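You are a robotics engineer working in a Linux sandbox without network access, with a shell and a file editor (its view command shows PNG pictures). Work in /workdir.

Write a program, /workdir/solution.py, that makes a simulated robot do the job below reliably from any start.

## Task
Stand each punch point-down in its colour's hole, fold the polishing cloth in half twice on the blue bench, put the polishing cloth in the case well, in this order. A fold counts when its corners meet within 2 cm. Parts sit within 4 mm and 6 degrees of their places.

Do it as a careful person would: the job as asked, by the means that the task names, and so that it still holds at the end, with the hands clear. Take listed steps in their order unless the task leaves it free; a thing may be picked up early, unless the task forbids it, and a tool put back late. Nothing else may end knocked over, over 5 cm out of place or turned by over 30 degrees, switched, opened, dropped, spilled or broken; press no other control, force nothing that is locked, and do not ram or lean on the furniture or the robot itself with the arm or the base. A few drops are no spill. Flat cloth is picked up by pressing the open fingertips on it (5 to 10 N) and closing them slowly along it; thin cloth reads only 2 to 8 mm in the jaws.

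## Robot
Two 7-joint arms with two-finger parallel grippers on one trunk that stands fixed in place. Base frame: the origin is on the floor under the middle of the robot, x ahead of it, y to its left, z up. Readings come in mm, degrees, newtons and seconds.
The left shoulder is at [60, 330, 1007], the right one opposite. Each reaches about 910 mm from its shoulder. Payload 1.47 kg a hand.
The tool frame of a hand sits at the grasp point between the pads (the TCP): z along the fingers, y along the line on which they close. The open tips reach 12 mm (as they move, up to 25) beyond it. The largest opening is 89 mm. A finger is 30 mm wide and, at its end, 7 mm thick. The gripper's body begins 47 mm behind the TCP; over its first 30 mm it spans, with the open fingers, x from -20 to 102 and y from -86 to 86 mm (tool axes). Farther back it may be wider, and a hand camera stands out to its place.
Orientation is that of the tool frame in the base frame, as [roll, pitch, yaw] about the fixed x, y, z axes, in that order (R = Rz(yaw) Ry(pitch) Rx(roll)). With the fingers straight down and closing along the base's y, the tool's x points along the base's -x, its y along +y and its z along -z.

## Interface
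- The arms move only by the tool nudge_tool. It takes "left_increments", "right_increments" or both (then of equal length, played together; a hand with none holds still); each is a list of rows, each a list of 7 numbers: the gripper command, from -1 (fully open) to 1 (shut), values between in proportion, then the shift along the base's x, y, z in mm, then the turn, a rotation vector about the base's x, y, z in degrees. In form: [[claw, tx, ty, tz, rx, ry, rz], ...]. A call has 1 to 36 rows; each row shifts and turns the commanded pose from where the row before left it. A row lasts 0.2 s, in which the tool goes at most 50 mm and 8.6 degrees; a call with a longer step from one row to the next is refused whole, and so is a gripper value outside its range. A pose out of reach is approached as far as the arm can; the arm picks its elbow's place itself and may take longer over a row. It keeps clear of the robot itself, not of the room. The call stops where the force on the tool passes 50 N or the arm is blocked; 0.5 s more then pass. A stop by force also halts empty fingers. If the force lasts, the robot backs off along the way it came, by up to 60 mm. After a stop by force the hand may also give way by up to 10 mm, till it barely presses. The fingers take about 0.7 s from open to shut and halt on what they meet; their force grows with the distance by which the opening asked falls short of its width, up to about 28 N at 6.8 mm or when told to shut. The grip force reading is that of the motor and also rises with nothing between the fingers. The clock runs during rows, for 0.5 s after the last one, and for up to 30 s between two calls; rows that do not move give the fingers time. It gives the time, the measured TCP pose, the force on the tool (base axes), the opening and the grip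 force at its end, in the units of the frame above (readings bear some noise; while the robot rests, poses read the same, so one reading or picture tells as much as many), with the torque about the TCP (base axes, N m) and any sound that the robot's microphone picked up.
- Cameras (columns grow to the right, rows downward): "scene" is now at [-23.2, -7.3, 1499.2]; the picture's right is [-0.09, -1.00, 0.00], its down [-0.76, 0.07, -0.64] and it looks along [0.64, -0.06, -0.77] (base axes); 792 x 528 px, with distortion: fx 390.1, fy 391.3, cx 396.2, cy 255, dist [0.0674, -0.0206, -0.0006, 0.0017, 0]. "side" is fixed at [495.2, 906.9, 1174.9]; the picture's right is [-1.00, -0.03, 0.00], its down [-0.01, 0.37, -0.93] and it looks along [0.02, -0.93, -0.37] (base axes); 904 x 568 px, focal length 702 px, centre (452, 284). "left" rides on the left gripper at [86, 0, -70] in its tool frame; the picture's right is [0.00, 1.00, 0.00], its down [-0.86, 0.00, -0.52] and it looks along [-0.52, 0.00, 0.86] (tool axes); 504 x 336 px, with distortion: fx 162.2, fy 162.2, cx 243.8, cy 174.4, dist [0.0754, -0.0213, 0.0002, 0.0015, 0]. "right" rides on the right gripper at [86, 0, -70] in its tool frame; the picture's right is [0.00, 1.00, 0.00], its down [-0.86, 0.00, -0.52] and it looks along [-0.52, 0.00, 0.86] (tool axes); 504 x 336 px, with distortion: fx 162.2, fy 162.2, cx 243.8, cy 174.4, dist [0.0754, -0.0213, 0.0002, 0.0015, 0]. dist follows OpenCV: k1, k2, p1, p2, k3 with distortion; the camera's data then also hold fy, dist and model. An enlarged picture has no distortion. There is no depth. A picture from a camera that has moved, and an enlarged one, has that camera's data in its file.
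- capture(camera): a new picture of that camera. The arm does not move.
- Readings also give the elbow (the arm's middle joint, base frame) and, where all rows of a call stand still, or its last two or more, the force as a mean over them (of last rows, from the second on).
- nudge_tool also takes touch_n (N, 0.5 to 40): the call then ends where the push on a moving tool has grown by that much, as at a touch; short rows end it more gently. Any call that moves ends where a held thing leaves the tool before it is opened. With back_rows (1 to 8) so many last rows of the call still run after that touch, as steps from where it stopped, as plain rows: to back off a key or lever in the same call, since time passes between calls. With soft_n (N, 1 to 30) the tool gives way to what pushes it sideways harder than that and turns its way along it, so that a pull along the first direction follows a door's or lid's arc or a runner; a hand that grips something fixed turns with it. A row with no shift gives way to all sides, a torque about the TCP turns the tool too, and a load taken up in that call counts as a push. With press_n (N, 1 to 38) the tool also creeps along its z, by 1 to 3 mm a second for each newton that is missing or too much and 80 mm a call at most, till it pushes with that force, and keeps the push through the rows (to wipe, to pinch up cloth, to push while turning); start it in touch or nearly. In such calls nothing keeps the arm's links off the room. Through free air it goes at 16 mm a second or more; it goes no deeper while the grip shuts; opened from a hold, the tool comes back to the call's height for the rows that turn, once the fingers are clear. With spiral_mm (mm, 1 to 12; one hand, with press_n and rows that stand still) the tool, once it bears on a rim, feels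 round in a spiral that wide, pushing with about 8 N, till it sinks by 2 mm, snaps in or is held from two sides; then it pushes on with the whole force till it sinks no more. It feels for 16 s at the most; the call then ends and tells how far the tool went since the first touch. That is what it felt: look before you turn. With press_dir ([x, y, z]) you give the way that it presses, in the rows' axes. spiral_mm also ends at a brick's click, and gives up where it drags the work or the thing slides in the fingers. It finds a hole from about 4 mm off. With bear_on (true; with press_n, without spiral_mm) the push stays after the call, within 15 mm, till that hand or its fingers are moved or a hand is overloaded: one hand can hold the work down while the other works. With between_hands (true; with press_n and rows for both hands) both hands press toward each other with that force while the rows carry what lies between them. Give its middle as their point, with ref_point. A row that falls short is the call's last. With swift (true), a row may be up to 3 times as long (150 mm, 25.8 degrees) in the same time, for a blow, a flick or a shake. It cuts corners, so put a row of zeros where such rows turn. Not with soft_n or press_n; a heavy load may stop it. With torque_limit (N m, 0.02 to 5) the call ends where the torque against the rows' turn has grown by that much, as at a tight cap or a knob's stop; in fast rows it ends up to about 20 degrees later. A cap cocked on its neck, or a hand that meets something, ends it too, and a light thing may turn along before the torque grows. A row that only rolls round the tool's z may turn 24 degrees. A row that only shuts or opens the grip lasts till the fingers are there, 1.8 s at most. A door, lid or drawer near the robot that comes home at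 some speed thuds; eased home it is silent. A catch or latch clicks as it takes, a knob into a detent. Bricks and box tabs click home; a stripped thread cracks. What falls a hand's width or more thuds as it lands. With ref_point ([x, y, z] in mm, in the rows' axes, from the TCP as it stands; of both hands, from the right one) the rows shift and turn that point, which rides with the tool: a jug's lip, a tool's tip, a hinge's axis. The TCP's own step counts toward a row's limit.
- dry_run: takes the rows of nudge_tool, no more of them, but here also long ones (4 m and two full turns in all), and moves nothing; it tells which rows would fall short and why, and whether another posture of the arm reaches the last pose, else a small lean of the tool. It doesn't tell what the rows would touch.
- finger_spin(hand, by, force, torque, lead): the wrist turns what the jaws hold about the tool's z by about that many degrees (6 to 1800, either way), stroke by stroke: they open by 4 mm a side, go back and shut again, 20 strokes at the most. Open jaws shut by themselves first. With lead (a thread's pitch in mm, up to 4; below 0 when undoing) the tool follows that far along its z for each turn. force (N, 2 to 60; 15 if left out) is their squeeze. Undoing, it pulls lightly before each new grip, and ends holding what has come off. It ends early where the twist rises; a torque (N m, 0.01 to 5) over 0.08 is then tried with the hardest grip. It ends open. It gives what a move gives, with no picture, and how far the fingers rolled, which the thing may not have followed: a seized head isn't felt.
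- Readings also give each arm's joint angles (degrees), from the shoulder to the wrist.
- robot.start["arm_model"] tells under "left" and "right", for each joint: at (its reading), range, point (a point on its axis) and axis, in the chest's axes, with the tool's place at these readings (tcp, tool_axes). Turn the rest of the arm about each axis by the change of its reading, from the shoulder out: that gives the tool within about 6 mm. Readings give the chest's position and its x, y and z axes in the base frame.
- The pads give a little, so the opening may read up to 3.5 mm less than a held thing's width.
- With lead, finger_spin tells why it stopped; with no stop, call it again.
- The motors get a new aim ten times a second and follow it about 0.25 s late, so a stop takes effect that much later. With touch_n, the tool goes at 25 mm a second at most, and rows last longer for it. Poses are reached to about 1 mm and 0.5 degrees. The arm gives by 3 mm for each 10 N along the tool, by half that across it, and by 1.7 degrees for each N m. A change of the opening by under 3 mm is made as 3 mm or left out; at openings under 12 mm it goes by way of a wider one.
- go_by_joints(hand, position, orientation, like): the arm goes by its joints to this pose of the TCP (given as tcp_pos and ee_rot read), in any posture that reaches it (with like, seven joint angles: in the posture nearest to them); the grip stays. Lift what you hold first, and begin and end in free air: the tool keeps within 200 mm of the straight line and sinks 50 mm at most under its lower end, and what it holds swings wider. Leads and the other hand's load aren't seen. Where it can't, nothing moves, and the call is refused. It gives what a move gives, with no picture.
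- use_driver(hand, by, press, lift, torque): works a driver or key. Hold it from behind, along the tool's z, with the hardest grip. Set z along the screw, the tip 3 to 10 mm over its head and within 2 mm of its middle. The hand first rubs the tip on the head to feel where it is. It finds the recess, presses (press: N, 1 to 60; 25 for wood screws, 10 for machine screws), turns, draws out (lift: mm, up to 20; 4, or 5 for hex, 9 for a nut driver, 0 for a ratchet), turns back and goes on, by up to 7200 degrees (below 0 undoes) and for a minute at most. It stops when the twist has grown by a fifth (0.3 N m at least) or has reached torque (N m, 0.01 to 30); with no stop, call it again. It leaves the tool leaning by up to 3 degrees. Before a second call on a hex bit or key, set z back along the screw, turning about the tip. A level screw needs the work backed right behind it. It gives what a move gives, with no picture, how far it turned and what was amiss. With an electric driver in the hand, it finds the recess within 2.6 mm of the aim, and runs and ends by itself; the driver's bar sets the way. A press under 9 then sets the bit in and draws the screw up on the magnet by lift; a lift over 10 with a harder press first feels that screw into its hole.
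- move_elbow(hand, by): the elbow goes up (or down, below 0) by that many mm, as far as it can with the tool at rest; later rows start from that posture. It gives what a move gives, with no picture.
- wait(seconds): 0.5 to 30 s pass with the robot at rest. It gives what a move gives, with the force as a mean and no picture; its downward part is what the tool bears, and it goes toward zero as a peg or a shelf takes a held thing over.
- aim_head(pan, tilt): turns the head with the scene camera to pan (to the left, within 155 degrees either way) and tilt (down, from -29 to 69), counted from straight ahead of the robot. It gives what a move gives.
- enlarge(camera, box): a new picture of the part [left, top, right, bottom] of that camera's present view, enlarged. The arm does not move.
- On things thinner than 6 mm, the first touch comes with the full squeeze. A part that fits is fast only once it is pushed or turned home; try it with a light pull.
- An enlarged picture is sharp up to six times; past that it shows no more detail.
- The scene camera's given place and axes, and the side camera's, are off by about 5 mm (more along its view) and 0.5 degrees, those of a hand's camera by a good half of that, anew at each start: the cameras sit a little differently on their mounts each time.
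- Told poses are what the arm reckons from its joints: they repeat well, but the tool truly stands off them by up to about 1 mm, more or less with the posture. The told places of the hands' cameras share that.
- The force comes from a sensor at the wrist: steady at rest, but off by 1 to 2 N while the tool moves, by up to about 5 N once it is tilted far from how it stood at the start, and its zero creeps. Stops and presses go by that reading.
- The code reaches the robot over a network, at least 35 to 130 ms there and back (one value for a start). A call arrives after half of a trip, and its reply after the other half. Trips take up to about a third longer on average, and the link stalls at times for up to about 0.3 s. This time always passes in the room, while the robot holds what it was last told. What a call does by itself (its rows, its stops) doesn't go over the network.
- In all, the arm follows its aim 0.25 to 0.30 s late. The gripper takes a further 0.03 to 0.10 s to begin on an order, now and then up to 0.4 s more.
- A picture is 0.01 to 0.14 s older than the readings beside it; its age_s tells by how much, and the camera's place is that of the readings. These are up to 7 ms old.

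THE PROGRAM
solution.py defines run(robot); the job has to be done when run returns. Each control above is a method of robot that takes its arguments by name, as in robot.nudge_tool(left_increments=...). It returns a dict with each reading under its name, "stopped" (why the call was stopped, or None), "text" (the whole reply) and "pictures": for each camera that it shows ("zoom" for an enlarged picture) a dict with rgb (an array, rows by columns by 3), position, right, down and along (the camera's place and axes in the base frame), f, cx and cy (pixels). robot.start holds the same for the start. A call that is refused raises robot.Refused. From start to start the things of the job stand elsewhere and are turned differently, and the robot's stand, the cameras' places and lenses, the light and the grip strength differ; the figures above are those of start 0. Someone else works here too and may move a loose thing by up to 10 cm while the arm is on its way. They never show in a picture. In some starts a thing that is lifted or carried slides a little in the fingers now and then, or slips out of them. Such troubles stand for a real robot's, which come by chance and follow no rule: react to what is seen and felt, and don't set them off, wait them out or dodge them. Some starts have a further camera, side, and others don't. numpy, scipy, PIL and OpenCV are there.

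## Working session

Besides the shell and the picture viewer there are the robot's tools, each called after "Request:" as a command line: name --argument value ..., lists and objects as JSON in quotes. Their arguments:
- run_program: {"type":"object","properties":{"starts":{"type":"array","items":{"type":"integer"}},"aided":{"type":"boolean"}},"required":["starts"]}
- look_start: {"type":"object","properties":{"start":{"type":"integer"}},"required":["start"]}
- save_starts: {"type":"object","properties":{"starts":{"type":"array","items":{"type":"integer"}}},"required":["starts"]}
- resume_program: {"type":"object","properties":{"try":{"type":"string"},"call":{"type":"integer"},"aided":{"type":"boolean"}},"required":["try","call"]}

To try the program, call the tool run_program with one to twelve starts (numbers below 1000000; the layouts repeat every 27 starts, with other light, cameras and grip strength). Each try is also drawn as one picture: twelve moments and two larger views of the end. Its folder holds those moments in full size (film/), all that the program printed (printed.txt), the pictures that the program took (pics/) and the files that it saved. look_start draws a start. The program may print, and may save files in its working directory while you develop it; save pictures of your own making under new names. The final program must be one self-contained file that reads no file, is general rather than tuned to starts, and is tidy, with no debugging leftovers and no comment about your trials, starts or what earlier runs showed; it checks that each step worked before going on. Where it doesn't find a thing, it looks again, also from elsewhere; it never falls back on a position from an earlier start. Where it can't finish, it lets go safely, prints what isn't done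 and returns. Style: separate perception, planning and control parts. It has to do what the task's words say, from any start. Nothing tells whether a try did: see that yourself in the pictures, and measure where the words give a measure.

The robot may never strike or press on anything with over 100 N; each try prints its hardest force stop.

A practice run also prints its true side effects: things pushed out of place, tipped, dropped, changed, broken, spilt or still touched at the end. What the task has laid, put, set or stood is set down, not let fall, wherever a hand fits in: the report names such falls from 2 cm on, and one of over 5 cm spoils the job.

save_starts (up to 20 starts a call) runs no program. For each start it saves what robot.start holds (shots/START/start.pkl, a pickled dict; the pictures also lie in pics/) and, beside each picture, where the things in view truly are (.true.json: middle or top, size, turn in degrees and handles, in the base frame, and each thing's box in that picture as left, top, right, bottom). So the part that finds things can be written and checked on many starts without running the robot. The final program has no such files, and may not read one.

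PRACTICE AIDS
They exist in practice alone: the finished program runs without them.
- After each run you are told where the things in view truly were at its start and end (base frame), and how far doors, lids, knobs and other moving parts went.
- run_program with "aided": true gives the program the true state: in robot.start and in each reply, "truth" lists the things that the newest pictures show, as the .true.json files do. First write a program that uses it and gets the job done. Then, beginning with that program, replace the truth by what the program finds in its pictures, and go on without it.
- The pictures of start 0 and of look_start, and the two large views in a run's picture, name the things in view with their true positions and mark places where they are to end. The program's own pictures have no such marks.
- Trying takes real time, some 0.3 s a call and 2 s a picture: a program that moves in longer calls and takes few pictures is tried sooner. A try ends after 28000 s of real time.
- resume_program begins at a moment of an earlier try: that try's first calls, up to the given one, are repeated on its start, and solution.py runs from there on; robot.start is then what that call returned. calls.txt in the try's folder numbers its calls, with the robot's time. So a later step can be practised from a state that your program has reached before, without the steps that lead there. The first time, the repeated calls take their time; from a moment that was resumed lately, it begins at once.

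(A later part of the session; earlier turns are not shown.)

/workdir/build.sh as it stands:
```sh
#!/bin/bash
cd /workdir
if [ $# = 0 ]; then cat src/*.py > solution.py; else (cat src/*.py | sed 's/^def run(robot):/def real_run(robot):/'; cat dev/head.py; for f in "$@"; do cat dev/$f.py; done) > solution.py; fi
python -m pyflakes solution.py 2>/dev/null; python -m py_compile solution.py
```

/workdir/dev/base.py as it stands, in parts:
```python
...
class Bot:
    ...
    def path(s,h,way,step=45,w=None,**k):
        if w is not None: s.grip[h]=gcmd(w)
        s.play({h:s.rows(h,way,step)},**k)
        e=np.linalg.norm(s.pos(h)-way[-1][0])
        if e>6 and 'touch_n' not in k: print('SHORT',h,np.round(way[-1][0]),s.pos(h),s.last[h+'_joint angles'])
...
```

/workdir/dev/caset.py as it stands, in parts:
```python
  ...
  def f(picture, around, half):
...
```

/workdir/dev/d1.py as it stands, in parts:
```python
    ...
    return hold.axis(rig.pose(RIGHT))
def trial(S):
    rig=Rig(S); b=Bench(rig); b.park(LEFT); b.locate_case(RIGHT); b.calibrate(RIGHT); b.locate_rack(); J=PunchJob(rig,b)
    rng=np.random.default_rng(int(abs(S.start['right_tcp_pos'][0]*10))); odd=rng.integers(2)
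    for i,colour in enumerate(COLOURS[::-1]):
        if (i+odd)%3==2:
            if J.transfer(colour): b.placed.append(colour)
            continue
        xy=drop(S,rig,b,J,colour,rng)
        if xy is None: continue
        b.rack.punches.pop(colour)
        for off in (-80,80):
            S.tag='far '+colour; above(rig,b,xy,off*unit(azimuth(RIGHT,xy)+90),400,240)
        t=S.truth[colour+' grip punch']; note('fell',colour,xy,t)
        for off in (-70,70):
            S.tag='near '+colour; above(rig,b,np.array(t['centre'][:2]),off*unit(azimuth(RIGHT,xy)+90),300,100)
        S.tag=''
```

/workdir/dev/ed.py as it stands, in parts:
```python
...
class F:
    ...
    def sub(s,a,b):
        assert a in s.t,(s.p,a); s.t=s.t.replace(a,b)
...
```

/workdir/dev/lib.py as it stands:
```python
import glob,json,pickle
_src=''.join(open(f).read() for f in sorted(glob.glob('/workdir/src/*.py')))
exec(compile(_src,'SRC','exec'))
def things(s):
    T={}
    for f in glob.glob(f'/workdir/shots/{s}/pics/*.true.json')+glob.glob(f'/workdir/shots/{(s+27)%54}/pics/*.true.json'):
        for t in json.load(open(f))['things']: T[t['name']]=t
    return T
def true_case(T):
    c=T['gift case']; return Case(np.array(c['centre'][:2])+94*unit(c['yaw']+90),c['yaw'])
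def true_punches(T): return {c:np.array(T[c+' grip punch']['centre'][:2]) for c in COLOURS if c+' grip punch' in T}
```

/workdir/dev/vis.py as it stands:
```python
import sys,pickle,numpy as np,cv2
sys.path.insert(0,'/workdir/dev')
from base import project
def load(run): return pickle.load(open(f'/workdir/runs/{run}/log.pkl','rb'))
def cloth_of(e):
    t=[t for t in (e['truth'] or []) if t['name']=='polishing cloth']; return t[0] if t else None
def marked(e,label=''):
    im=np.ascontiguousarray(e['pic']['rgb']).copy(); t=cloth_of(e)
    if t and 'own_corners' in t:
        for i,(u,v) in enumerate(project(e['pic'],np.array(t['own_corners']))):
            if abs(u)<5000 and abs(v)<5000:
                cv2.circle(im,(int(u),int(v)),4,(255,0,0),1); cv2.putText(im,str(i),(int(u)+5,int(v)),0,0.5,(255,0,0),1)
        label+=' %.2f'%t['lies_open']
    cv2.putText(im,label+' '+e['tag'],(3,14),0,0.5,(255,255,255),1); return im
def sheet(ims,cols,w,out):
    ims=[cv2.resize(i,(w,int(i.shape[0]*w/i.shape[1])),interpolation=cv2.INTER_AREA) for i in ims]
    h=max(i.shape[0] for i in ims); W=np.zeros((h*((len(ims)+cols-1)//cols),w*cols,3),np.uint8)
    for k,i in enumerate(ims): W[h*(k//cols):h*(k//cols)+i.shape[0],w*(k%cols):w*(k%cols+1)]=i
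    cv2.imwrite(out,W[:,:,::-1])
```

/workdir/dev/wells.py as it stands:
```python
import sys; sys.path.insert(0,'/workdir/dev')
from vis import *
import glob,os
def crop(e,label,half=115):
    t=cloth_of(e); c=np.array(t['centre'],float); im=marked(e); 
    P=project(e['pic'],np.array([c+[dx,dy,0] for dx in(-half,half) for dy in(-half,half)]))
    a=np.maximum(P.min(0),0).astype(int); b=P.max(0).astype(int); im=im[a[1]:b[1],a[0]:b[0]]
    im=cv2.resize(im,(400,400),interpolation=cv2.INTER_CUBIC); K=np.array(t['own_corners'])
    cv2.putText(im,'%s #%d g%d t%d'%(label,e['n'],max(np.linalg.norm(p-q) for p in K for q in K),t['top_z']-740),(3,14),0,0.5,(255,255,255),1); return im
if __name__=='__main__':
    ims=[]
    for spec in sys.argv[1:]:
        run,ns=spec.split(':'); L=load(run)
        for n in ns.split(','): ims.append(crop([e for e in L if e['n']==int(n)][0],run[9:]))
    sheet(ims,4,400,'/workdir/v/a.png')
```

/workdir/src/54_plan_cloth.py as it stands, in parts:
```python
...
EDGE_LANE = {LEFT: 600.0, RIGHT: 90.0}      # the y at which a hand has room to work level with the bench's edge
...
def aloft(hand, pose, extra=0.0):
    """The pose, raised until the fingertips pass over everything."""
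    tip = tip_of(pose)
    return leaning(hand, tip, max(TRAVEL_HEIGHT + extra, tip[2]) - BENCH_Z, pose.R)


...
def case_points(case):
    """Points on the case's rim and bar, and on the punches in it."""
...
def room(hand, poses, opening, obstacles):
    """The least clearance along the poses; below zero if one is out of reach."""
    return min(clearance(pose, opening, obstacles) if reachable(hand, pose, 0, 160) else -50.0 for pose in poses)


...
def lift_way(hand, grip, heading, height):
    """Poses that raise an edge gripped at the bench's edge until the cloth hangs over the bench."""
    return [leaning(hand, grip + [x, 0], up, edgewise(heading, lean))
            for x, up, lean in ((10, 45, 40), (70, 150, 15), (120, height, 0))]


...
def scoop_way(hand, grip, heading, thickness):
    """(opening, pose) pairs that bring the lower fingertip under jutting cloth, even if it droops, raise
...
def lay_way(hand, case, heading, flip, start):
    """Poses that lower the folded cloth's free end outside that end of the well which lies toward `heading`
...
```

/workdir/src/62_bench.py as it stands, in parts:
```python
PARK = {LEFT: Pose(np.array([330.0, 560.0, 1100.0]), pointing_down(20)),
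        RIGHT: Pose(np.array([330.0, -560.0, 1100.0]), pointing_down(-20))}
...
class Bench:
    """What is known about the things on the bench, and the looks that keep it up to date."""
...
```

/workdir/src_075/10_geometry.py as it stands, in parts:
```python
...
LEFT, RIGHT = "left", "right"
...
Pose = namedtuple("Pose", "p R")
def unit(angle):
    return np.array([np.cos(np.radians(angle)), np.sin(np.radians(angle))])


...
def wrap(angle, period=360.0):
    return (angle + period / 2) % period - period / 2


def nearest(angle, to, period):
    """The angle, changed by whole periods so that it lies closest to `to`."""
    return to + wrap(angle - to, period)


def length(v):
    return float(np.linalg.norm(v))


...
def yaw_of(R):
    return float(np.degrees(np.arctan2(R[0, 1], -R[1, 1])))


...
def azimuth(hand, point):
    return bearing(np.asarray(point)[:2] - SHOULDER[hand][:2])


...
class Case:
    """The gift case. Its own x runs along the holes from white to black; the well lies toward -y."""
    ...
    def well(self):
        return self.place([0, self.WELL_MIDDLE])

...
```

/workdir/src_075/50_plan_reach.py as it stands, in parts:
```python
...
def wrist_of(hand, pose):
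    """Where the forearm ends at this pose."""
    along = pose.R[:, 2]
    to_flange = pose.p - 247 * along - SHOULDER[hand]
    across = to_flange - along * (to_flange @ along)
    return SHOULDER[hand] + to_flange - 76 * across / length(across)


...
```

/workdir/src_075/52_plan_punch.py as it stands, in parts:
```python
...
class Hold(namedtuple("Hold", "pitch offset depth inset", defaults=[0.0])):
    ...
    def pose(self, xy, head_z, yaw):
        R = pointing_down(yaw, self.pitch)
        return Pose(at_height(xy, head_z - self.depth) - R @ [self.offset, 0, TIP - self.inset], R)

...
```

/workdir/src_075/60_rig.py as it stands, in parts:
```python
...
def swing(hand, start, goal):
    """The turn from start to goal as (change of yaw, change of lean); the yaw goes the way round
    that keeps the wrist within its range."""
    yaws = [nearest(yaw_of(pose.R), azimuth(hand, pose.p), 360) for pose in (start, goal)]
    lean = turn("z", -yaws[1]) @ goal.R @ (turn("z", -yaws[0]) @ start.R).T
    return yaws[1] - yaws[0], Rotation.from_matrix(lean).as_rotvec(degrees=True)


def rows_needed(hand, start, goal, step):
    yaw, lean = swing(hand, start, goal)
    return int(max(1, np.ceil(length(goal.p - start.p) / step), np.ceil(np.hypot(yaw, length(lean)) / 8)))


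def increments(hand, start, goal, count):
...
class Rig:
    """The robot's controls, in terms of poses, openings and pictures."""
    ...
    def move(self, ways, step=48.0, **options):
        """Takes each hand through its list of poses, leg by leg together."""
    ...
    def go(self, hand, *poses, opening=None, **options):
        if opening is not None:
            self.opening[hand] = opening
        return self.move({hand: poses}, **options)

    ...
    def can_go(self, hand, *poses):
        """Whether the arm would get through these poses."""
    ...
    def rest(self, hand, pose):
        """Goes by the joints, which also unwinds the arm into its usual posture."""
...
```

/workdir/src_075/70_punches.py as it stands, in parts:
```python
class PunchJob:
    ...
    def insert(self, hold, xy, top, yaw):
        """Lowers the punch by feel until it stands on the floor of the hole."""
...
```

```bash
cd /workdir; python dev/wells.py 081_start231:301 081_start210:280; grep -n "cloth\|lay\|page\|hold" runs/081_start231/printed.txt | tail -22;  grep -n "cloth\|lay\|page\|hold" runs/081_start210/printed.txt | tail -22
```

```text
8:#156 224 cloth [463.2, 316.0] | open 0.37 top 57 d [99, 204, 219]  
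10:#163 234 cloth [438.1, 429.4] | open 0.42 top 58 d [81, 208, 263]  
12:#170 253 cloth [574.2, 393.7] | open 0.50 top 31 d [136, 286, 348]  
14:#177 265 cloth [406.2, 433.7] | open 0.52 top 34 d [143, 290, 332]  
16:#184 282 cloth [554.4, 365.9] | open 0.69 top 17 d [174, 302, 418]  
18:#190 294 cloth [447.7, 428.8] | open 0.67 top 24 d [175, 301, 406]  
20:#198 316 cloth [548.6, 369.7] | open 0.98 top 7 d [288, 396, 422] [1, 1, 4, 1] 
22:#220 356 cloth [547.5, 369.1] | open 1.00 top 5 d [291, 410, 423] [1, 1, 3, 1] 
24:#229 383  hold (2.7, 16.5) (2.3, 25.9)
25:#239 401 cloth [585.3, 312.6] | open 0.53 top 17 d [6, 7, 293, 297, 298, 302] [1, 3, 5, 4] 
27:#245 411 cloth [502.6, 599.5] | open 0.52 top 16 d [6, 7, 293, 297, 299, 303] [1, 3, 5, 4] 
28:#255 426 cloth [503.6, 598.3] | open 0.52 top 12 d [6, 7, 291, 295, 297, 301] [1, 3, 5, 5] 
29:#261 435 cloth [460.2, 600.1] | open 0.51 top 13 d [6, 9, 286, 290, 293, 298] [-12, -9, 5, 4] 
31:#263 443  hold (2.7, 26.3)
32:#265 446  page 294.7 14.8 0.5
33:#271 456 cloth [533.8, 599.2] | open 0.27 top 15 d [4, 5, 6, 6, 9, 10] 600,671,7 610,672,6 605,671,3 608,669,3 
34:#277 463 cloth [534.1, 599.5] | open 0.27 top 14 d [4, 5, 6, 7, 8, 10] 601,671,7 611,672,6 605,671,3 608,669,3 
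37:#279 467 lay left [-162.0, -113.0]
38:#286 479 cloth [378.8, 599.5] | open 0.27 top 11 d [4, 4, 5, 6, 9, 10] 444,672,6 454,673,5 449,672,3 452,670,3 
40:#289 487  hold (5.7, 25.8)
42:#301 513 cloth well [597.3, 20.3] (array([599.,  19.]), -11.8) | open 0.27 top 46 d [2, 12, 13, 16, 16, 22] 673,84,11 684,78,9 683,78,7 679,63,7 [599.0, 23.0, 752.0]
7:#151 236 cloth [528.3, 334.8] | open 0.39 top 54 d [81, 197, 209]  
9:#157 248 cloth [406.9, 436.4] | open 0.41 top 41 d [95, 174, 185]  
11:#164 266 cloth [531.9, 348.9] | open 0.75 top 15 d [151, 292, 425]  
13:#170 278 cloth [438.1, 428.9] | open 0.75 top 15 d [154, 291, 424]  
15:#178 298 cloth [549.6, 361.0] | open 0.98 top 6 d [288, 398, 421] [1, 1, 1, 1] 
17:#200 340 cloth [548.7, 360.7] | open 1.00 top 5 d [289, 409, 424] [1, 1, 1, 1] 
19:#209 367  hold (2.7, 13.8) (2.3, 22.3)
20:#219 387 cloth [586.1, 305.3] | open 0.53 top 15 d [6, 7, 293, 298, 299, 304] [1, 3, 2, 1] 
22:#225 398 cloth [500.3, 596.5] | open 0.52 top 16 d [7, 7, 293, 298, 299, 304] [1, 3, 2, 1] 
23:#235 414 cloth [502.0, 596.2] | open 0.52 top 10 d [6, 6, 292, 297, 297, 302] [1, 3, 2, 1] 
24:#241 423 cloth [459.1, 598.6] | open 0.51 top 11 d [6, 8, 288, 293, 295, 300] [-11, -8, 2, 1] 
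26:#243 432  hold (2.7, 22.1)
27:#245 435  page 293.6 13.2 -0.8
28:#251 446 cloth [532.3, 597.8] | open 0.27 top 15 d [5, 5, 5, 7, 8, 10] 601,670,6 610,671,3 603,669,2 607,667,1 
29:#257 454 cloth [533.2, 597.8] | open 0.27 top 15 d [5, 5, 5, 7, 9, 10] 601,670,6 610,671,3 603,669,2 608,667,1 
32:#259 458 lay left [-162.0, -113.0]
33:#265 471 cloth [379.5, 598.3] | open 0.28 top 12 d [5, 5, 5, 7, 9, 9] 446,673,6 455,673,3 448,671,2 453,669,1 
35:#268 479  hold (5.5, 22.0)
37:#280 504 cloth well [629.7, -8.0] (array([630., -10.]), -10.1) | open 0.27 top 46 d [2, 6, 8, 14, 14, 16] 729,-3,12 734,-16,10 732,-16,9 727,-18,7 [633.0, -8.0, 752.0]
```

View /workdir/v/a.png

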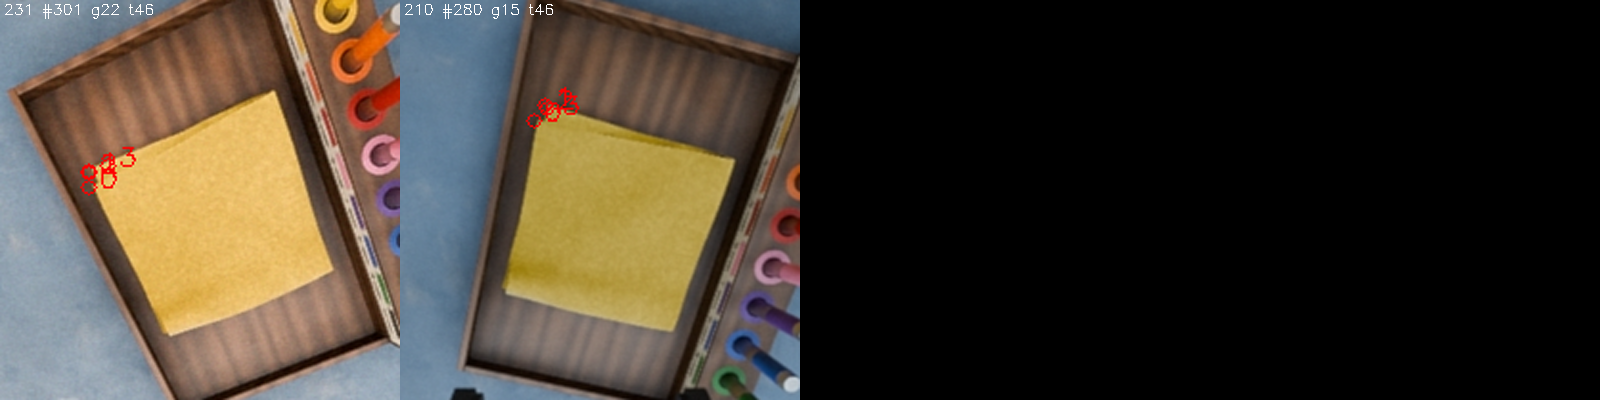

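```bash
cd /workdir; cat > dev/lays.py <<'E'
import sys; sys.path.insert(0,'dev')
exec(open('dev/lib.py').read())
def ranked(case, edge):
    obstacles, choices = case_points(case), []
    passage = obstacles[obstacles[:, 1] > EDGE_LANE[RIGHT] - 100, 0].min(initial=np.inf) - edge
    toll = {LEFT: 0, RIGHT: 9 + max(0, 135 - passage) + max(0, 320 - edge)}
    for hand, heading, flip in product((LEFT, RIGHT), (0, 180), (0, 180)):
        own=[]
        for start in (162, 155, 148, 141):
            way = lay_way(hand, case, heading, flip, start)
            skew = max(np.degrees(np.arcsin(abs(pose.R[2, 0]))) for pose in way[1:])
            upright = 42 - np.degrees(np.arcsin(way[-1].R[:2, 2] @ unit(case.angle + heading)))
            wrist = min(np.linalg.norm(obstacles - wrist_of(hand, pose), axis=1).min() for pose in way)
            free = min(room(hand, way, 0, obstacles), wrist - 75)
            sw=max((wrap(yaw_of(p.R)-azimuth(hand,p.p)) for p in way),key=abs)
            own.append((round(skew + upright / 2 + 6 * max(0, 8 - free) + toll[hand] + flip / 60 - 0.6 * start+97), hand[0], heading, flip, start, 'sw%d'%sw,'sk%d'%skew,'up%d'%upright,'fr%d'%free))
        choices.append(min(own))
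    return sorted(choices)
for s in range(27):
    T=things(s); case=true_case(T); b=T['blue bench']; edge=(b['top'] if 'top' in b else b['centre'])[0]-423
    print(s,round(edge),round(case.angle),case.well.round(),' | '.join(' '.join(map(str,c)) for c in ranked(case,edge)[:3]))
E
python dev/lays.py; grep -h "^#.*lay \|cloth well" runs/075_*/printed.txt runs/081_*/printed.txt | cut -c1-150
```

```text
0 332 -21 [577.  37.] 3 l 0 180 162 sw-83 sk0 up0 fr8 | 21 l 180 0 162 sw-84 sk4 up33 fr17 | 48 l 0 0 162 sw99 sk0 up0 fr0
1 332 -178 [699. -45.] 9 l 180 0 155 sw130 sk5 up0 fr8 | 9 r 180 0 162 sw71 sk0 up0 fr8 | 60 l 180 180 155 sw-61 sk5 up0 fr0
2 332 60 [649. -36.] 12 r 0 180 162 sw-62 sk0 up0 fr8 | 53 l 180 0 162 sw-14 sk11 up0 fr1 | 57 r 0 0 162 sw127 sk0 up0 fr0
3 382 76 [658. -77.] 9 l 180 0 162 sw22 sk9 up0 fr8 | 12 r 0 180 162 sw-45 sk0 up0 fr8 | 57 r 0 0 162 sw148 sk0 up0 fr0
4 332 172 [710. -26.] 10 r 180 0 162 sw62 sk0 up0 fr8 | 11 l 180 0 148 sw113 sk2 up0 fr8 | 61 r 180 180 162 sw-126 sk0 up0 fr0
5 382 -103 [654. -49.] 9 r 180 0 162 sw146 sk0 up0 fr8 | 43 l 180 180 162 sw44 sk33 up13 fr21 | 46 r 0 0 162 sw-56 sk26 up23 fr22
6 332 170 [693. 103.] 0 l 180 0 162 sw100 sk0 up0 fr8 | 32 l 0 0 162 sw-83 sk7 up50 fr12 | 35 l 0 180 162 sw98 sk7 up50 fr40
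7 332 66 [713.   1.] 17 r 0 180 162 sw-54 sk5 up0 fr8 | 62 r 0 0 162 sw135 sk5 up0 fr0 | 71 l 180 0 162 sw-22 sk22 up0 fr0
8 432 92 [705. -79.] 14 r 0 180 162 sw-29 sk0 up0 fr8 | 95 r 180 0 162 sw-43 sk30 up12 fr0 | 98 r 180 180 162 sw153 sk30 up12 fr0
9 382 104 [726. -86.] 48 r 0 180 162 sw10 sk11 up0 fr3 | 85 r 180 0 162 sw-30 sk25 up4 fr0 | 369 r 0 0 162 sw-179 sk11 up0 fr-50
10 332 33 [ 746. -119.] 12 r 0 180 162 sw-76 sk0 up0 fr8 | 57 r 0 0 162 sw107 sk0 up0 fr0 | 389 l 0 0 162 sw-169 sk46 up-9 fr-50
11 232 -19 [676. -63.] 8 l 0 180 155 sw-77 sk1 up0 fr8 | 53 l 0 0 155 sw104 sk1 up0 fr0 | 100 r 0 180 162 sw-136 sk0 up0 fr8
12 382 85 [718.  46.] 8 l 180 0 162 sw22 sk7 up0 fr8 | 40 r 0 180 141 sw-36 sk15 up0 fr8 | 90 l 0 0 162 sw-149 sk35 up13 fr0
13 332 -153 [609.  -5.] 0 l 180 0 162 sw153 sk0 up0 fr8 | 31 l 0 0 162 sw-50 sk23 up16 fr13 | 42 r 180 0 162 sw87 sk0 up0 fr8
14 282 -47 [ 610. -103.] 3 l 0 180 162 sw-99 sk0 up0 fr8 | 34 l 180 0 162 sw-97 sk6 up54 fr35 | 37 l 180 180 162 sw84 sk6 up54 fr12
15 332 172 [597.  21.] 0 l 180 0 162 sw114 sk0 up0 fr8 | 30 l 0 0 162 sw-75 sk12 up35 fr13 | 32 r 180 0 162 sw55 sk0 up0 fr8
16 382 -169 [693. -30.] 4 l 180 0 162 sw135 sk4 up0 fr8 | 9 r 180 0 162 sw78 sk0 up0 fr8 | 55 l 180 180 162 sw-53 sk4 up0 fr0
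17 332 45 [ 754. -141.] 13 r 0 180 162 sw-64 sk1 up0 fr8 | 58 r 0 0 162 sw122 sk1 up0 fr0 | 399 l 0 0 162 sw-145 sk54 up-5 fr-50
18 332 162 [667.  75.] 0 l 180 0 162 sw95 sk0 up0 fr8 | 15 r 180 0 162 sw43 sk6 up0 fr8 | 27 l 0 0 162 sw-86 sk3 up47 fr8
19 282 8 [574.  64.] 3 l 0 180 162 sw-61 sk0 up0 fr8 | 48 l 0 0 162 sw129 sk0 up0 fr0 | 59 r 0 180 162 sw-122 sk0 up0 fr8
20 332 179 [682. 118.] 0 l 180 0 162 sw109 sk0 up0 fr8 | 33 l 0 0 162 sw-78 sk11 up43 fr17 | 36 l 0 180 162 sw106 sk11 up43 fr37
21 332 134 [630.  -9.] 0 l 180 0 162 sw77 sk0 up0 fr8 | 46 r 180 0 162 sw25 sk0 up0 fr8 | 51 l 180 180 162 sw-106 sk0 up0 fr0
22 332 169 [616. -40.] 0 l 180 0 162 sw115 sk0 up0 fr8 | 9 r 180 0 162 sw58 sk0 up0 fr8 | 37 l 0 0 162 sw-74 sk15 up44 fr21
23 332 48 [674. -75.] 12 r 0 180 162 sw-68 sk0 up0 fr8 | 57 r 0 0 162 sw118 sk0 up0 fr0 | 71 l 0 180 162 sw17 sk20 up-1 fr0
24 332 -24 [ 602. -132.] 3 l 0 180 162 sw-76 sk0 up0 fr8 | 12 r 0 180 162 sw-139 sk0 up0 fr8 | 30 r 180 0 162 sw-145 sk13 up15 fr9
25 332 171 [709. -88.] 9 r 180 0 162 sw65 sk0 up0 fr8 | 60 r 180 180 162 sw-122 sk0 up0 fr0 | 101 r 0 0 162 sw-115 sk21 up45 fr0
26 332 -125 [622. -26.] 9 r 180 0 162 sw119 sk0 up0 fr8 | 43 r 0 0 162 sw-72 sk15 up36 fr18 | 46 r 0 180 162 sw115 sk15 up36 fr28
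#273 464 lay right [-162.0, -113.0]
#301 522 cloth well [698.1, -44.4] (array([696., -46.]), -10.4) | open 0.27 top 21 d [4, 4, 6, 8, 12, 12] 771,26,9 768,24,7 761,32,12 768,29,10 [699.0
#257 455 lay left [-162.0, -113.0]
#278 504 cloth well [659.0, -77.3] (array([659., -76.]), -8.6) | open 0.28 top 17 d [5, 9, 10, 10, 11, 14] 709,-168,8 713,-158,7 706,-159,12 704,-168,
#266 438 lay right [-162.0, -113.0]
#294 497 cloth well [709.7, -25.0] (array([707., -27.]), -9.3) | open 0.27 top 20 d [3, 5, 8, 8, 10, 13] 782,34,12 794,31,10 791,32,9 787,31,7 [710.0,
#264 439 lay left [-162.0, -113.0]
#285 483 cloth well [693.2, 103.7] (array([692., 103.]), -12.0) | open 0.27 top 19 d [5, 5, 6, 6, 7, 9] 780,160,9 775,160,7 772,160,12 778,156,11 [695
#331 601 lay left [155.0, -113.0]
#352 647 cloth well [676.5, -62.8] (array([679., -60.]), -2.4) | open 0.28 top 21 d [7, 7, 7, 10, 11, 16] 736,-147,11 730,-147,14 721,-147,7 730,-150,
#258 430 lay left [-162.0, -113.0]
#279 473 cloth well [610.1, -6.5] (array([610.,  -8.]), -12.3) | open 0.28 top 21 d [2, 7, 7, 8, 12, 12] 643,92,9 639,86,7 635,83,12 644,91,11 [611.0,
#257 441 lay left [162.0, -113.0]
#283 494 cloth well [611.3, -102.2] (array([611., -97.]), -9.6) | open 0.28 top 22 d [6, 6, 7, 9, 13, 15] 613,-203,8 609,-201,14 603,-192,7 609,-199,8
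#262 454 lay right [162.0, -113.0]
#290 514 cloth well [753.7, -141.1] (array([ 750., -146.]), -10.1) | open 0.27 top 21 d [5, 7, 8, 9, 12, 15] 854,-137,11 853,-141,14 851,-151,7 856,-1
#260 446 lay left [162.0, -113.0]
#281 489 cloth well [573.8, 65.4] (array([575.,  68.]), -7.3) | open 0.27 top 21 d [4, 4, 5, 6, 9, 11] 665,12,9 662,11,12 655,9,7 661,10,8 [580.0, 65.
#272 438 lay left [-162.0, -113.0]
#293 484 cloth well [615.4, -39.0] (array([616., -38.]), -13.6) | open 0.28 top 20 d [4, 4, 7, 8, 9, 13] 694,21,12 705,15,9 702,18,9 699,18,7 [618.0, 
#268 463 lay left [162.0, -113.0]
#290 509 cloth well [602.6, -132.4] (array([ 604., -130.]), -8.2) | open 0.27 top 20 d [4, 4, 5, 8, 8, 12] 649,-226,10 644,-225,12 638,-224,7 646,-225
#259 458 lay left [-162.0, -113.0]
#280 504 cloth well [629.7, -8.0] (array([630., -10.]), -10.1) | open 0.27 top 46 d [2, 6, 8, 14, 14, 16] 729,-3,12 734,-16,10 732,-16,9 727,-18,7 [63
#269 473 lay left [162.0, -113.0]
#290 520 cloth well [578.8, 38.6] (array([575.,  38.]), -12.1) | open 0.28 top 18 d [4, 4, 5, 6, 6, 9] 620,-56,9 616,-54,11 611,-55,7 616,-58,9 [576.0
#254 421 lay right [162.0, -113.0]
#283 479 cloth well [649.6, -36.0] (array([647., -41.]), -12.0) | open 0.28 top 22 d [4, 6, 7, 8, 9, 11] 744,-7,10 744,-10,12 743,-18,7 748,-12,8 [651
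#265 464 lay right [-162.0, -113.0]
#297 531 cloth well [655.4, -49.3] None | open 0.18 top 63 d [19, 25, 26, 36, 49, 61] [1, 1, 1, 1] [616.0, 304.0, 763.0]
#496 958 lay right [-162.0, -113.0]
#529 1027 cloth well [655.4, -49.1] None | open 0.18 top 63 d [14, 37, 37, 51, 68, 80] [1, 1, 3, 11] [609.0, 307.0, 760.0]
#824 1691 lay right [-162.0, -113.0]
#856 1762 cloth well [655.5, -48.9] None | open 0.16 top 62 d [9, 26, 29, 31, 44, 49] 609,377,1 635,389,8 639,381,7 592,390,16 [604.0, 314.0, 759.0]
#281 512 lay right [162.0, -113.0]
#313 575 cloth well [705.5, -79.5] (array([702., -82.]), -0.4) | open 0.27 top 29 d [2, 10, 11, 21, 22, 22] 766,-9,7 767,1,8 768,1,10 746,0,11 [702.0,
#327 604 cloth well [706.0, -80.0] None | open 0.18 top 48 d [5, 21, 25, 41, 42, 47] 704,295,1 688,334,1 693,335,2 670,327,8 [654.0, 253.0, 756.0]
#500 983 lay right [162.0, -113.0]
#532 1047 cloth well [705.7, -79.3] (array([701., -80.]), -3.4) | open 0.26 top 29 d [2, 5, 5, 19, 21, 23] 764,2,8 765,-3,10 779,-15,7 766,1,7 [705.0,
#547 1092 cloth well [705.6, -79.2] None | open 0.18 top 56 d [2, 11, 12, 56, 63, 64] [2, 9, 1, 1] [660.0, 240.0, 758.0]
#674 1346 lay right [162.0, -113.0]
#707 1407 cloth well [705.7, -79.5] (array([701., -81.]), -0.7) | open 0.27 top 23 d [4, 7, 7, 10, 11, 14] 767,-9,7 768,1,8 761,3,9 762,0,12 [703.0, -
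#254 429 lay left [-162.0, -113.0]
#275 475 cloth well [717.5, 46.6] (array([716.,  44.]), -9.8) | open 0.28 top 18 d [6, 7, 9, 10, 11, 12] 778,-41,9 776,-36,7 779,-31,15 779,-38,17 [71
#279 467 lay left [-162.0, -113.0]
#301 513 cloth well [597.3, 20.3] (array([599.,  19.]), -11.8) | open 0.27 top 46 d [2, 12, 13, 16, 16, 22] 673,84,11 684,78,9 683,78,7 679,63,7 [599.
#266 446 lay left [-162.0, -113.0]
#287 494 cloth well [667.1, 77.0] (array([669.,  78.]), -11.4) | open 0.28 top 20 d [2, 8, 9, 11, 11, 12] 754,128,15 762,123,10 761,123,8 754,119,7 [6
#255 454 lay left [162.0, -113.0]
#277 499 cloth well [572.7, 63.4] (array([572.,  62.]), -10.1) | open 0.28 top 21 d [4, 4, 6, 7, 8, 10] 663,8,9 660,7,11 653,6,7 659,4,9 [578.0, 61.0,
#265 452 lay left [-162.0, -113.0]
#285 497 cloth well [681.8, 117.9] (array([684., 118.]), -13.7) | open 0.27 top 17 d [2, 6, 6, 7, 8, 9] 763,188,9 755,187,7 755,190,12 761,189,10 [688
#258 432 lay left [-162.0, -113.0]
#279 477 cloth well [629.7, -8.7] (array([628., -10.]), -10.5) | open 0.28 top 19 d [1, 8, 9, 9, 9, 11] 732,-16,9 724,-16,7 729,-8,12 732,-16,10 [632.
#372 619 lay right [-162.0, -113.0]
#401 678 cloth well [623.0, -25.4] (array([624., -27.]), -13.1) | open 0.27 top 20 d [2, 4, 6, 6, 7, 8] 606,75,10 607,73,7 602,70,13 605,75,12 [623.0,
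```

```bash
cd /workdir; cp -r src src_081; cat dev/ed.py; python - <<'E'
import sys; sys.path.insert(0,'dev')
from ed import F
with F('60') as f:
    f.sub('''def swing(hand, start, goal):
    """The turn from start to goal as (change of yaw, change of lean); the yaw goes the way round
    that keeps the wrist within its range."""
    yaws = [nearest(yaw_of(pose.R), azimuth(hand, pose.p), 360) for pose in (start, goal)]''','''def swing(hand, start, goal, wound):
    """The turn from start to goal as (change of yaw, change of lean). The yaw goes the way round that keeps
    the wrist within its range, whose middle lies `wound` degrees off the line of the arm."""
    yaws = [nearest(yaw_of(pose.R), azimuth(hand, pose.p) + wound, 360) for pose in (start, goal)]''')
    f.sub('''def rows_needed(hand, start, goal, step):
    yaw, lean = swing(hand, start, goal)''','''def rows_needed(hand, start, goal, step, wound):
    yaw, lean = swing(hand, start, goal, wound)''')
    f.sub('''def increments(hand, start, goal, count):
    yaw, lean = swing(hand, start, goal)''','''def increments(hand, start, goal, count, wound):
    yaw, lean = swing(hand, start, goal, wound)''')
    f.sub("def move(self, ways, step=48.0, **options):","def move(self, ways, step=48.0, wound=0.0, **options):")
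    f.sub("rows_needed(hand, at[hand], goal[hand], step)","rows_needed(hand, at[hand], goal[hand], step, wound)")
    f.sub("increments(hand, at[hand], goal[hand], count)]","increments(hand, at[hand], goal[hand], count, wound)]")
    f.sub("def can_go(self, hand, *poses):","def can_go(self, hand, *poses, wound=0.0):")
    f.sub('''            rows += [[0.0, *map(float, row)]
                     for row in increments(hand, start, goal, -(-rows_needed(hand, start, goal, 150) // 3))]''','''            count = -(-rows_needed(hand, start, goal, 150, wound) // 3)
            rows += [[0.0, *map(float, row)] for row in increments(hand, start, goal, count, wound)]''')
E
grep -n "increments(\|rows_needed(\|swing(" src/*.py
python - <<'E'
import sys; sys.path.insert(0,'dev')
exec(open('dev/lays.py').read().split('for s in range')[0])
L=[]
for s in range(27):
    T=things(s); case=true_case(T); b=T['blue bench']; edge=(b['top'] if 'top' in b else b['centre'])[0]-423
    r=ranked(case,edge)
    L.append((s,round(edge),case.middle.round(1).tolist(),round(case.angle,1),[c[1:5] for c in r[:2] if c[0]<r[0][0]+6]))
open('dev/d1.py','w').write('LAY='+repr(L)+'''
def trial(S):
    rig=Rig(S); b=Bench(rig)
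    for h in (RIGHT,LEFT): rig.rest(h,PARK[h])
    for hand in (RIGHT,LEFT):
      for s,edge,mid,ang,plans in LAY:
        for h,heading,flip,start in plans:
            if h!=hand[0]: continue
            case=Case(mid,ang); way=lay_way(hand,case,heading,flip,start); grip=np.array([min(edge-6,400),EDGE_LANE[hand]])
            sc=scoop_way(hand,grip,0,8)
            rig.rest(hand,PARK[hand]); 
            up=lambda p:Pose(p.p+[0,0,90],p.R)
            rig.go(hand,aloft(hand,sc[0][1]),up(sc[-1][1]),opening=0)
            rig.go(hand,*lift_way(hand,np.array([edge-6,EDGE_LANE[hand]]),0,290)[1:])
            sw=wrap(yaw_of(way[2].R)-azimuth(hand,way[2].p)); out=[]
            for w in (0,)+((-90*np.sign(sw),) if abs(sw)>95 else ()):
                last=[None]; dr=S.dry_run
                rows=[]
                for a,c in zip((rig.pose(hand),*way),way):
                    rows+=[[0.0,*map(float,r)] for r in increments(hand,a,c,-(-rows_needed(hand,a,c,150,w)//3),w)]
                t=S.dry_run(**{hand+'_increments':rows})['text']
                out.append((int(w),len(rows),'OK' if 'every row is in reach' in t else t[:330]))
            print(s,hand,heading,flip,'sw',round(sw),[round(j) for j in rig.state[hand+'_joint angles']],out)
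      rig.rest(hand,PARK[hand])
''')
E
./build.sh d1
```

```text
import re
class F:
    def __init__(s,n):
        import glob; s.p=glob.glob(f'/workdir/src/{n}*.py')[0]; s.t=open(s.p).read()
    def __enter__(s): return s
    def __exit__(s,*a):
        if a[0] is None: open(s.p,'w').write(s.t)
    def sub(s,a,b):
        assert a in s.t,(s.p,a); s.t=s.t.replace(a,b)
    def get(s,name):
        m=re.search(r'^def %s\(.*?(?=^def |^class |^[A-Z#]|\Z)'%name,s.t,re.S|re.M) or re.search(r'^    def %s\(.*?(?=^    def |^\S|\Z)'%name,s.t,re.S|re.M)
        return m.group(0)
    def put(s,name,new):
        old=s.get(name); tail=old[len(old.rstrip('\n')):]; s.t=s.t.replace(old,new.strip('\n')+tail if new else '')
    def after(s,name,new):
        old=s.get(name); gap='\n\n' if old.startswith(' ') else '\n\n\n'; body=old.rstrip('\n'); s.t=s.t.replace(old,body+gap+new.strip('\n')+old[len(body):])
src/60_rig.py:15:def swing(hand, start, goal, wound):
src/60_rig.py:23:def rows_needed(hand, start, goal, step, wound):
src/60_rig.py:24:    yaw, lean = swing(hand, start, goal, wound)
src/60_rig.py:28:def increments(hand, start, goal, count, wound):
src/60_rig.py:29:    yaw, lean = swing(hand, start, goal, wound)
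src/60_rig.py:62:    def elbow_swing(self, hand):
src/60_rig.py:84:            count = max(rows_needed(hand, at[hand], goal[hand], step, wound) for hand in ways)
src/60_rig.py:86:                rows[hand] += [[self.opening[hand], *row] for row in increments(hand, at[hand], goal[hand], count, wound)]
src/60_rig.py:102:            count = -(-rows_needed(hand, start, goal, 150, wound) // 3)
src/60_rig.py:103:            rows += [[0.0, *map(float, row)] for row in increments(hand, start, goal, count, wound)]
src/72_handling.py:28:        if self.rig.elbow_swing(hand) > 25:
```

Request:
run_program --starts '[8]' --aided true

```text
start 8: the program ran to its end; ended at 323 s after 139 calls; force stops 0; side effects: none; picture: runs/082_start8/film.png
truly, at the start (base frame, mm): gift case middle [686.0, -80.0, 771.0], turned 92.0 degrees; white grip punch middle [738.0, -380.0, 802.0], turned -80.0 degrees; yellow grip punch middle [615.0, -401.0, 804.0], turned -80.0 degrees; orange grip punch middle [799.0, -369.0, 806.0], turned -80.0 degrees; red grip punch middle [677.0, -390.0, 808.0], turned -80.0 degrees; pink grip punch middle [829.0, -364.0, 810.0], turned -80.0 degrees; purple grip punch middle [585.0, -406.0, 812.0], turned -80.0 degrees; blue grip punch middle [707.0, -385.0, 814.0], turned -80.0 degrees; green grip punch middle [768.0, -374.0, 816.0], turned -80.0 degrees; black grip punch middle [646.0, -395.0, 818.0], turned -80.0 degrees; polishing cloth middle [677.0, 242.0, 758.0], its own corners [[698.0, 310.0, 741.0], [770.0, 245.0, 741.0], [744.0, 148.0, 744.0], [597.0, 285.0, 741.0]], 35% lying open; blue bench top [855.0, 50.0, 740.0], turned -90.0 degrees; case well top [705.0, -79.0, 746.0], turned 92.0 degrees; tempering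 block middle [707.0, -385.0, 771.0], turned 10.0 degrees
truly, at the end (base frame, mm): gift case middle [686.0, -80.0, 771.0], turned 92.0 degrees; white grip punch middle [738.0, -380.0, 802.0], turned -80.0 degrees; yellow grip punch middle [615.0, -401.0, 804.0], turned -80.0 degrees; orange grip punch middle [799.0, -369.0, 806.0], turned -80.0 degrees; red grip punch middle [677.0, -390.0, 808.0], turned -80.0 degrees; pink grip punch middle [829.0, -364.0, 810.0], turned -80.0 degrees; purple grip punch middle [585.0, -406.0, 812.0], turned -80.0 degrees; blue grip punch middle [707.0, -385.0, 814.0], turned -80.0 degrees; green grip punch middle [768.0, -374.0, 816.0], turned -80.0 degrees; black grip punch middle [646.0, -395.0, 818.0], turned -80.0 degrees; polishing cloth middle [677.0, 242.0, 758.0], its own corners [[698.0, 310.0, 741.0], [770.0, 245.0, 741.0], [744.0, 148.0, 744.0], [597.0, 285.0, 741.0]], 35% lying open; blue bench top [855.0, 50.0, 740.0], turned -90.0 degrees; case well top [705.0, -79.0, 746.0], turned 92.0 degrees
11, 'OK'), (-90, 24, 'left hand would fall short: row 8, 9, 10, 11, 12, 13, 14, 15, 16, 17 (row 8: the arm is stretched; short by 47.0 mm and 23.0 degrees; another posture of the arm reaches the last pose)')]
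6 left 180 0 sw 98 [-25, -1, -9, 104, 0, 78, 55] [(0, 10, 'OK'), (-90, 24, 'left hand would fall short: row 8, 9, 10, 11, 12, 13, 14, 15, 16, 17, 18, 19, 20 (row 8: the arm is stretched; short by 23.0 mm and 13.0 degrees; another posture of the arm reaches the last pose)')]
11 left 0 180 sw -77 [-43, -16, 0, 119, 0, 77, 47] [(0, 17, 'OK')]
12 left 180 0 sw 17 [-10, 7, -24, 95, 2, 79, 56] [(0, 14, 'OK')]
13 left 180 0 sw 139 [-26, -1, -8, 104, -1, 78, 56] [(0, 11, 'OK'), (-90, 23, 'left hand would fall short: row 9, 10, 11, 12, 13, 14, 15 (row 9: the arm is stretched; short by 24.0 mm and 12.0 degrees; another posture of the arm reaches the last pose)')]
14 left 0 180 sw -97 [-37, -9, -2, 112, -1, 77, 52] [(0, 18, 'OK'), (90, 14, 'left hand would fall short: row 5, 6, 7, 8, 9, 10, 11, 12, 13, 14 (row 5: joint 7 at its end (1 is at the shoulder); short by 88.0 mm and 15.0 degrees; another posture of the arm reaches the last pose)')]
15 left 180 0 sw 108 [-26, -2, -9, 104, -1, 77, 56] [(0, 10, 'OK'), (-90, 24, 'left hand would fall short: row 10, 11, 15, 16, 17, 18 (row 10: the arm is stretched; short by 34.0 mm and 19.0 degrees; another posture of the arm reaches the last pose)')]
16 left 180 0 sw 131 [-9, 7, -24, 95, 3, 79, 56] [(0, 11, 'OK'), (-90, 23, 'left hand would fall short: row 7, 8, 9, 10, 11, 12, 13, 14, 15 (row 7: the arm is stretched; short by 46.0 mm and 24.0 degrees; another posture of the arm reaches the last pose)')]
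18 left 180 0 sw 94 [-26, -2, -8, 104, -1, 78, 56] [(0, 11, 'OK')]
19 left 0 180 sw -61 [-37, -9, -2, 112, -1, 77, 52] [(0, 16, 'OK')]
20 left 180 0 sw 105 [-26, -2, -9, 104, -1, 78, 56] [(0, 10, 'OK'), (-90, 24, 'left hand would fall short: row 8, 9, 10, 11, 12, 13, 14, 15, 16, 17, 18 (row 8: the arm is stretched; short by 17.0 mm and 10.0 degrees; another posture of the arm reaches the last pose)')]
21 left 180 0 sw 77 [-26, -1, -9, 104, 0, 78, 56] [(0, 11, 'OK')]
22 left 180 0 sw 109 [-26, -2, -9, 104, -1, 78, 55] [(0, 10, 'OK'), (-90, 24, 'left hand would fall short: row 9, 10, 11, 12, 13, 14, 15, 16, 17, 18 (row 9: the arm is stretched; short by 23.0 mm and 12.0 degrees; another posture of the arm reaches the last pose)')]
24 left 0 180 sw -76 [-26, -2, -8, 104, -1, 77, 56] [(0, 17, 'OK')]
sim 322.5 real 519 calls 139
```

```bash
cd /workdir; cut -c1-520 runs/082_start8/printed.txt | head -20
```

```text
1 right 180 0 sw 72 [14, 24, 45, 78, -17, 85, -32] [(0, 10, 'OK')]
2 right 0 180 sw -62 [13, 24, 45, 78, -16, 84, -33] [(0, 14, 'OK')]
3 right 0 180 sw -46 [-112, -32, 142, 65, 19, 89, -56] [(0, 13, 'right hand would fall short: row 2, 3 (row 2: the arm is stretched; short by 27.0 mm and 16.0 degrees; another posture of the arm reaches the last pose)')]
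4 right 180 0 sw 62 [14, 24, 45, 78, -17, 84, -33] [(0, 11, 'OK')]
5 right 180 0 sw 133 [-112, -32, 142, 64, 19, 89, -56] [(0, 12, 'right hand would fall short: row 10, 11, 12 (row 10: joint 2, 7 at its end (1 is at the shoulder); short by 33.0 mm and 3.0 degrees; another posture of the arm reaches the last pose)'), (-90, 20, 'right hand would fall short: row 4, 5, 6, 7, 8, 9, 10, 11, 13, 14, 15, 16, 17, 18, 19, 20 (row 4: the arm is stretched; short by 17.0 mm and 24.0 degrees; another posture of the arm reaches the last pose)')]
7 right 0 180 sw -48 [13, 24, 45, 79, -17, 84, -32] [(0, 13, 'OK')]
8 right 0 180 sw -29 [-121, -33, 150, 63, 16, 82, -57] [(0, 13, 'right hand would fall short: row 2, 3, 4 (row 2: the arm is stretched; short by 31.0 mm and 19.0 degrees; another posture of the arm reaches the last pose)')]
9 right 0 180 sw -2 [-113, -32, 143, 65, 18, 89, -56] [(0, 12, 'OK')]
10 right 0 180 sw -77 [14, 24, 45, 78, -17, 85, -32] [(0, 15, 'OK')]
16 right 180 0 sw 78 [-112, -32, 142, 64, 20, 90, -56] [(0, 11, 'OK')]
17 right 0 180 sw -65 [14, 25, 45, 77, -18, 85, -32] [(0, 14, 'OK')]
23 right 0 180 sw -69 [14, 24, 45, 78, -17, 84, -32] [(0, 14, 'OK')]
25 right 180 0 sw 65 [14, 24, 45, 78, -17, 85, -32] [(0, 10, 'OK')]
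26 right 180 0 sw 112 [14, 24, 45, 77, -17, 85, -32] [(0, 11, 'OK'), (-90, 21, 'right hand would fall short: row 4, 5, 6, 7, 8, 9, 10, 11, 12 (row 4: the arm is stretched; short by 7.0 mm and 8.0 degrees; another posture of the arm reaches the last pose)')]
0 left 0 180 sw -83 [-26, -2, -9, 104, -1, 78, 56] [(0, 17, 'OK')]
1 left 180 0 sw 131 [-26, -1, -9, 104, 0, 78, 55] [(0, 11, 'OK'), (-90, 23, 'left hand would fall short: row 7, 8, 9, 10, 11, 12, 13, 14, 15 (row 7: the arm is stretched; short by 26.0 mm and 12.0 degrees; another posture of the arm reaches the last pose)')]
3 left 180 0 sw 14 [-10, 7, -24, 94, 2, 79, 56] [(0, 14, 'OK')]
4 left 180 0 sw 113 [-26, -2, -9, 104, 0, 77, 56] [(0, 11, 'OK'), (-90, 24, 'left hand would fall short: row 8, 9, 10, 11, 12, 13, 14, 15, 16, 17 (row 8: the arm is stretched; short by 47.0 mm and 23.0 degrees; another posture of the arm reaches the last pose)')]
6 left 180 0 sw 98 [-25, -1, -9, 104, 0, 78, 55] [(0, 10, 'OK'), (-90, 24, 'left hand would fall short: row 8, 9, 10, 11, 12, 13, 14, 15, 16, 17, 18, 19, 20 (row 8: the arm is stretched; short by 23.0 mm and 13.0 degrees; another posture of the arm reaches the last pose)')]
11 left 0 180 sw -77 [-43, -16, 0, 119, 0, 77, 47] [(0, 17, 'OK')]
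```

```bash
cd /workdir; cat > dev/ik.py <<'E'
import sys; sys.path.insert(0,'dev')
exec(open('dev/lays.py').read().split('for s in range')[0])
st=pickle.load(open('shots/0/start.pkl','rb')); AM=st['arm_model']
C=np.array([0,0,1007.])
def fk(hand,q):
    m=AM[hand]; J=m['joints']; R=np.eye(3); t=np.zeros(3); pts=[]
    for j,a in zip(J,q):
        p=np.array(j['point'],float); pts.append(R@p+t+C)
        r=Rotation.from_rotvec(np.array(j['axis'])*(a-j['at']),degrees=True).as_matrix()
        t=R@(p-r@p)+t; R=R@r
    return Pose(R@np.array(m['tcp'])+t+C,R@np.array(m['tool_axes']).T),pts
if __name__=='__main__':
    print(AM['right'])
E
python dev/ik.py
```

```text
{'at': [-26.14, 8.39, -14.84, 85.54, 2.13, 86.36, 139.0], 'range': [[-175.0, 175.0], [-116.0, 118.0], [-175.0, 175.0], [-3.0, 181.0], [-175.0, 175.0], [-95.0, 178.0], [-175.0, 175.0]], 'point': [[60.0, -330.0, 0.0], [60.0, -330.0, 0.0], [98.4, -348.8, 289.9], [137.5, -383.0, 282.5], [401.3, -608.1, 337.9], [401.3, -608.1, 337.9], [458.7, -657.9, 240.9]], 'axis': [[0.0, 0.0, 1.0], [0.4405, 0.8977, 0.0], [0.131, -0.0643, 0.9893], [0.6532, 0.7562, -0.0374], [0.7537, -0.6542, -0.0637], [0.6555, 0.7552, -0.0004], [-0.0004, -0.0002, -1.0]], 'slides': [False, False, False, False, False, False, False], 'tcp': [458.6, -658.0, 91.1], 'tool_axes': [[-1.0, -0.0007, 0.0004], [-0.0007, 1.0, -0.0002], [-0.0004, -0.0002, -1.0]]}
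```

```bash
cd /workdir; cat > dev/ik.py <<'E'
import sys; sys.path.insert(0,'dev')
exec(open('dev/lays.py').read().split('for s in range')[0])
st=pickle.load(open('shots/0/start.pkl','rb')); AM=st['arm_model']
C=np.array([0,0,1007.])
def fk(hand,q):
    m=AM[hand]; R=np.eye(3); t=np.zeros(3); pts=[]
    for p,ax,at,a in zip(m['point'],m['axis'],m['at'],q):
        p=np.array(p,float); pts.append(R@p+t+C)
        r=Rotation.from_rotvec(np.array(ax)*(a-at),degrees=True).as_matrix()
        t=R@(p-r@p)+t; R=R@r
    return Pose(R@np.array(m['tcp'])+t+C,R@np.array(m['tool_axes']).T),pts
def ik(hand,pose,swivel,q0):
    def res(q):
        P,pts=fk(hand,q); w=pts[4]-pts[0]; w/=length(w); e=pts[3]-pts[0]; e-=w*(e@w); up=np.array([0,0,1.])-w*w[2]; up/=length(up); s=np.cross(up,w)
        return np.r_[P.p-pose.p,5*Rotation.from_matrix(P.R@pose.R.T).as_rotvec(degrees=True),wrap(np.degrees(np.arctan2(e@s,e@up))-swivel)]
    r=optimize.least_squares(res,q0); return r.x,r.cost,fk(hand,r.x)[1][3]
if __name__=='__main__':
    T=things(5); case=true_case(T)
    way=lay_way(RIGHT,case,180,0,162)
    for sw in (-60,-40,-20,0,20,40,60,90):
        q=np.array([20,20,10,70,0,90,-150.]); out=[]
        for p in way:
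            q,c,e=ik(RIGHT,p,sw,q); out.append(round(q[6]))
        print(sw,out,q.round(),round(c,2),e.round())
E
python dev/ik.py
```

```text
-60 [-126, -137, -147, -146, -146, -143, -139, -139, -142] [ -46.   71.   65.  107.  -41.   26. -142.] 0.0 [ 293. -501. 1080.]
-40 [-139, -160, -176, -178, -179, -176, -170, -169, -172] [ -35.   54.   52.  109.    4.   20. -172.] 0.0 [ 295. -441. 1152.]
-20 [-153, -178, -192, -195, -197, -197, -196, -196, -199] [ -15.   42.   31.  106.   45.   28. -199.] 0.0 [ 288. -362. 1195.]
0 [-163, -186, -198, -201, -204, -205, -206, -208, -211] [  11.   38.   -0.  104.   68.   41. -211.] 0.0 [ 276. -287. 1207.]
20 [-169, -189, -199, -202, -205, -207, -210, -212, -214] [  36.   42.  -31.  103.   84.   56. -214.] 0.0 [ 262. -217. 1194.]
40 [-172, -188, -197, -200, -203, -206, -209, -212, -214] [  52.   53.  -53.  103.   97.   71. -214.] 0.0 [ 249. -156. 1158.]
60 [-172, -185, -192, -196, -199, -202, -206, -209, -211] [  61.   67.  -70.  104.  110.   86. -211.] 0.0 [ 237. -111. 1103.]
90 [-167, -175, -180, -184, -187, -190, -196, -199, -202] [  67.   92.  -87.  106.  131.  106. -202.] 0.0 [225. -82. 995.]
```

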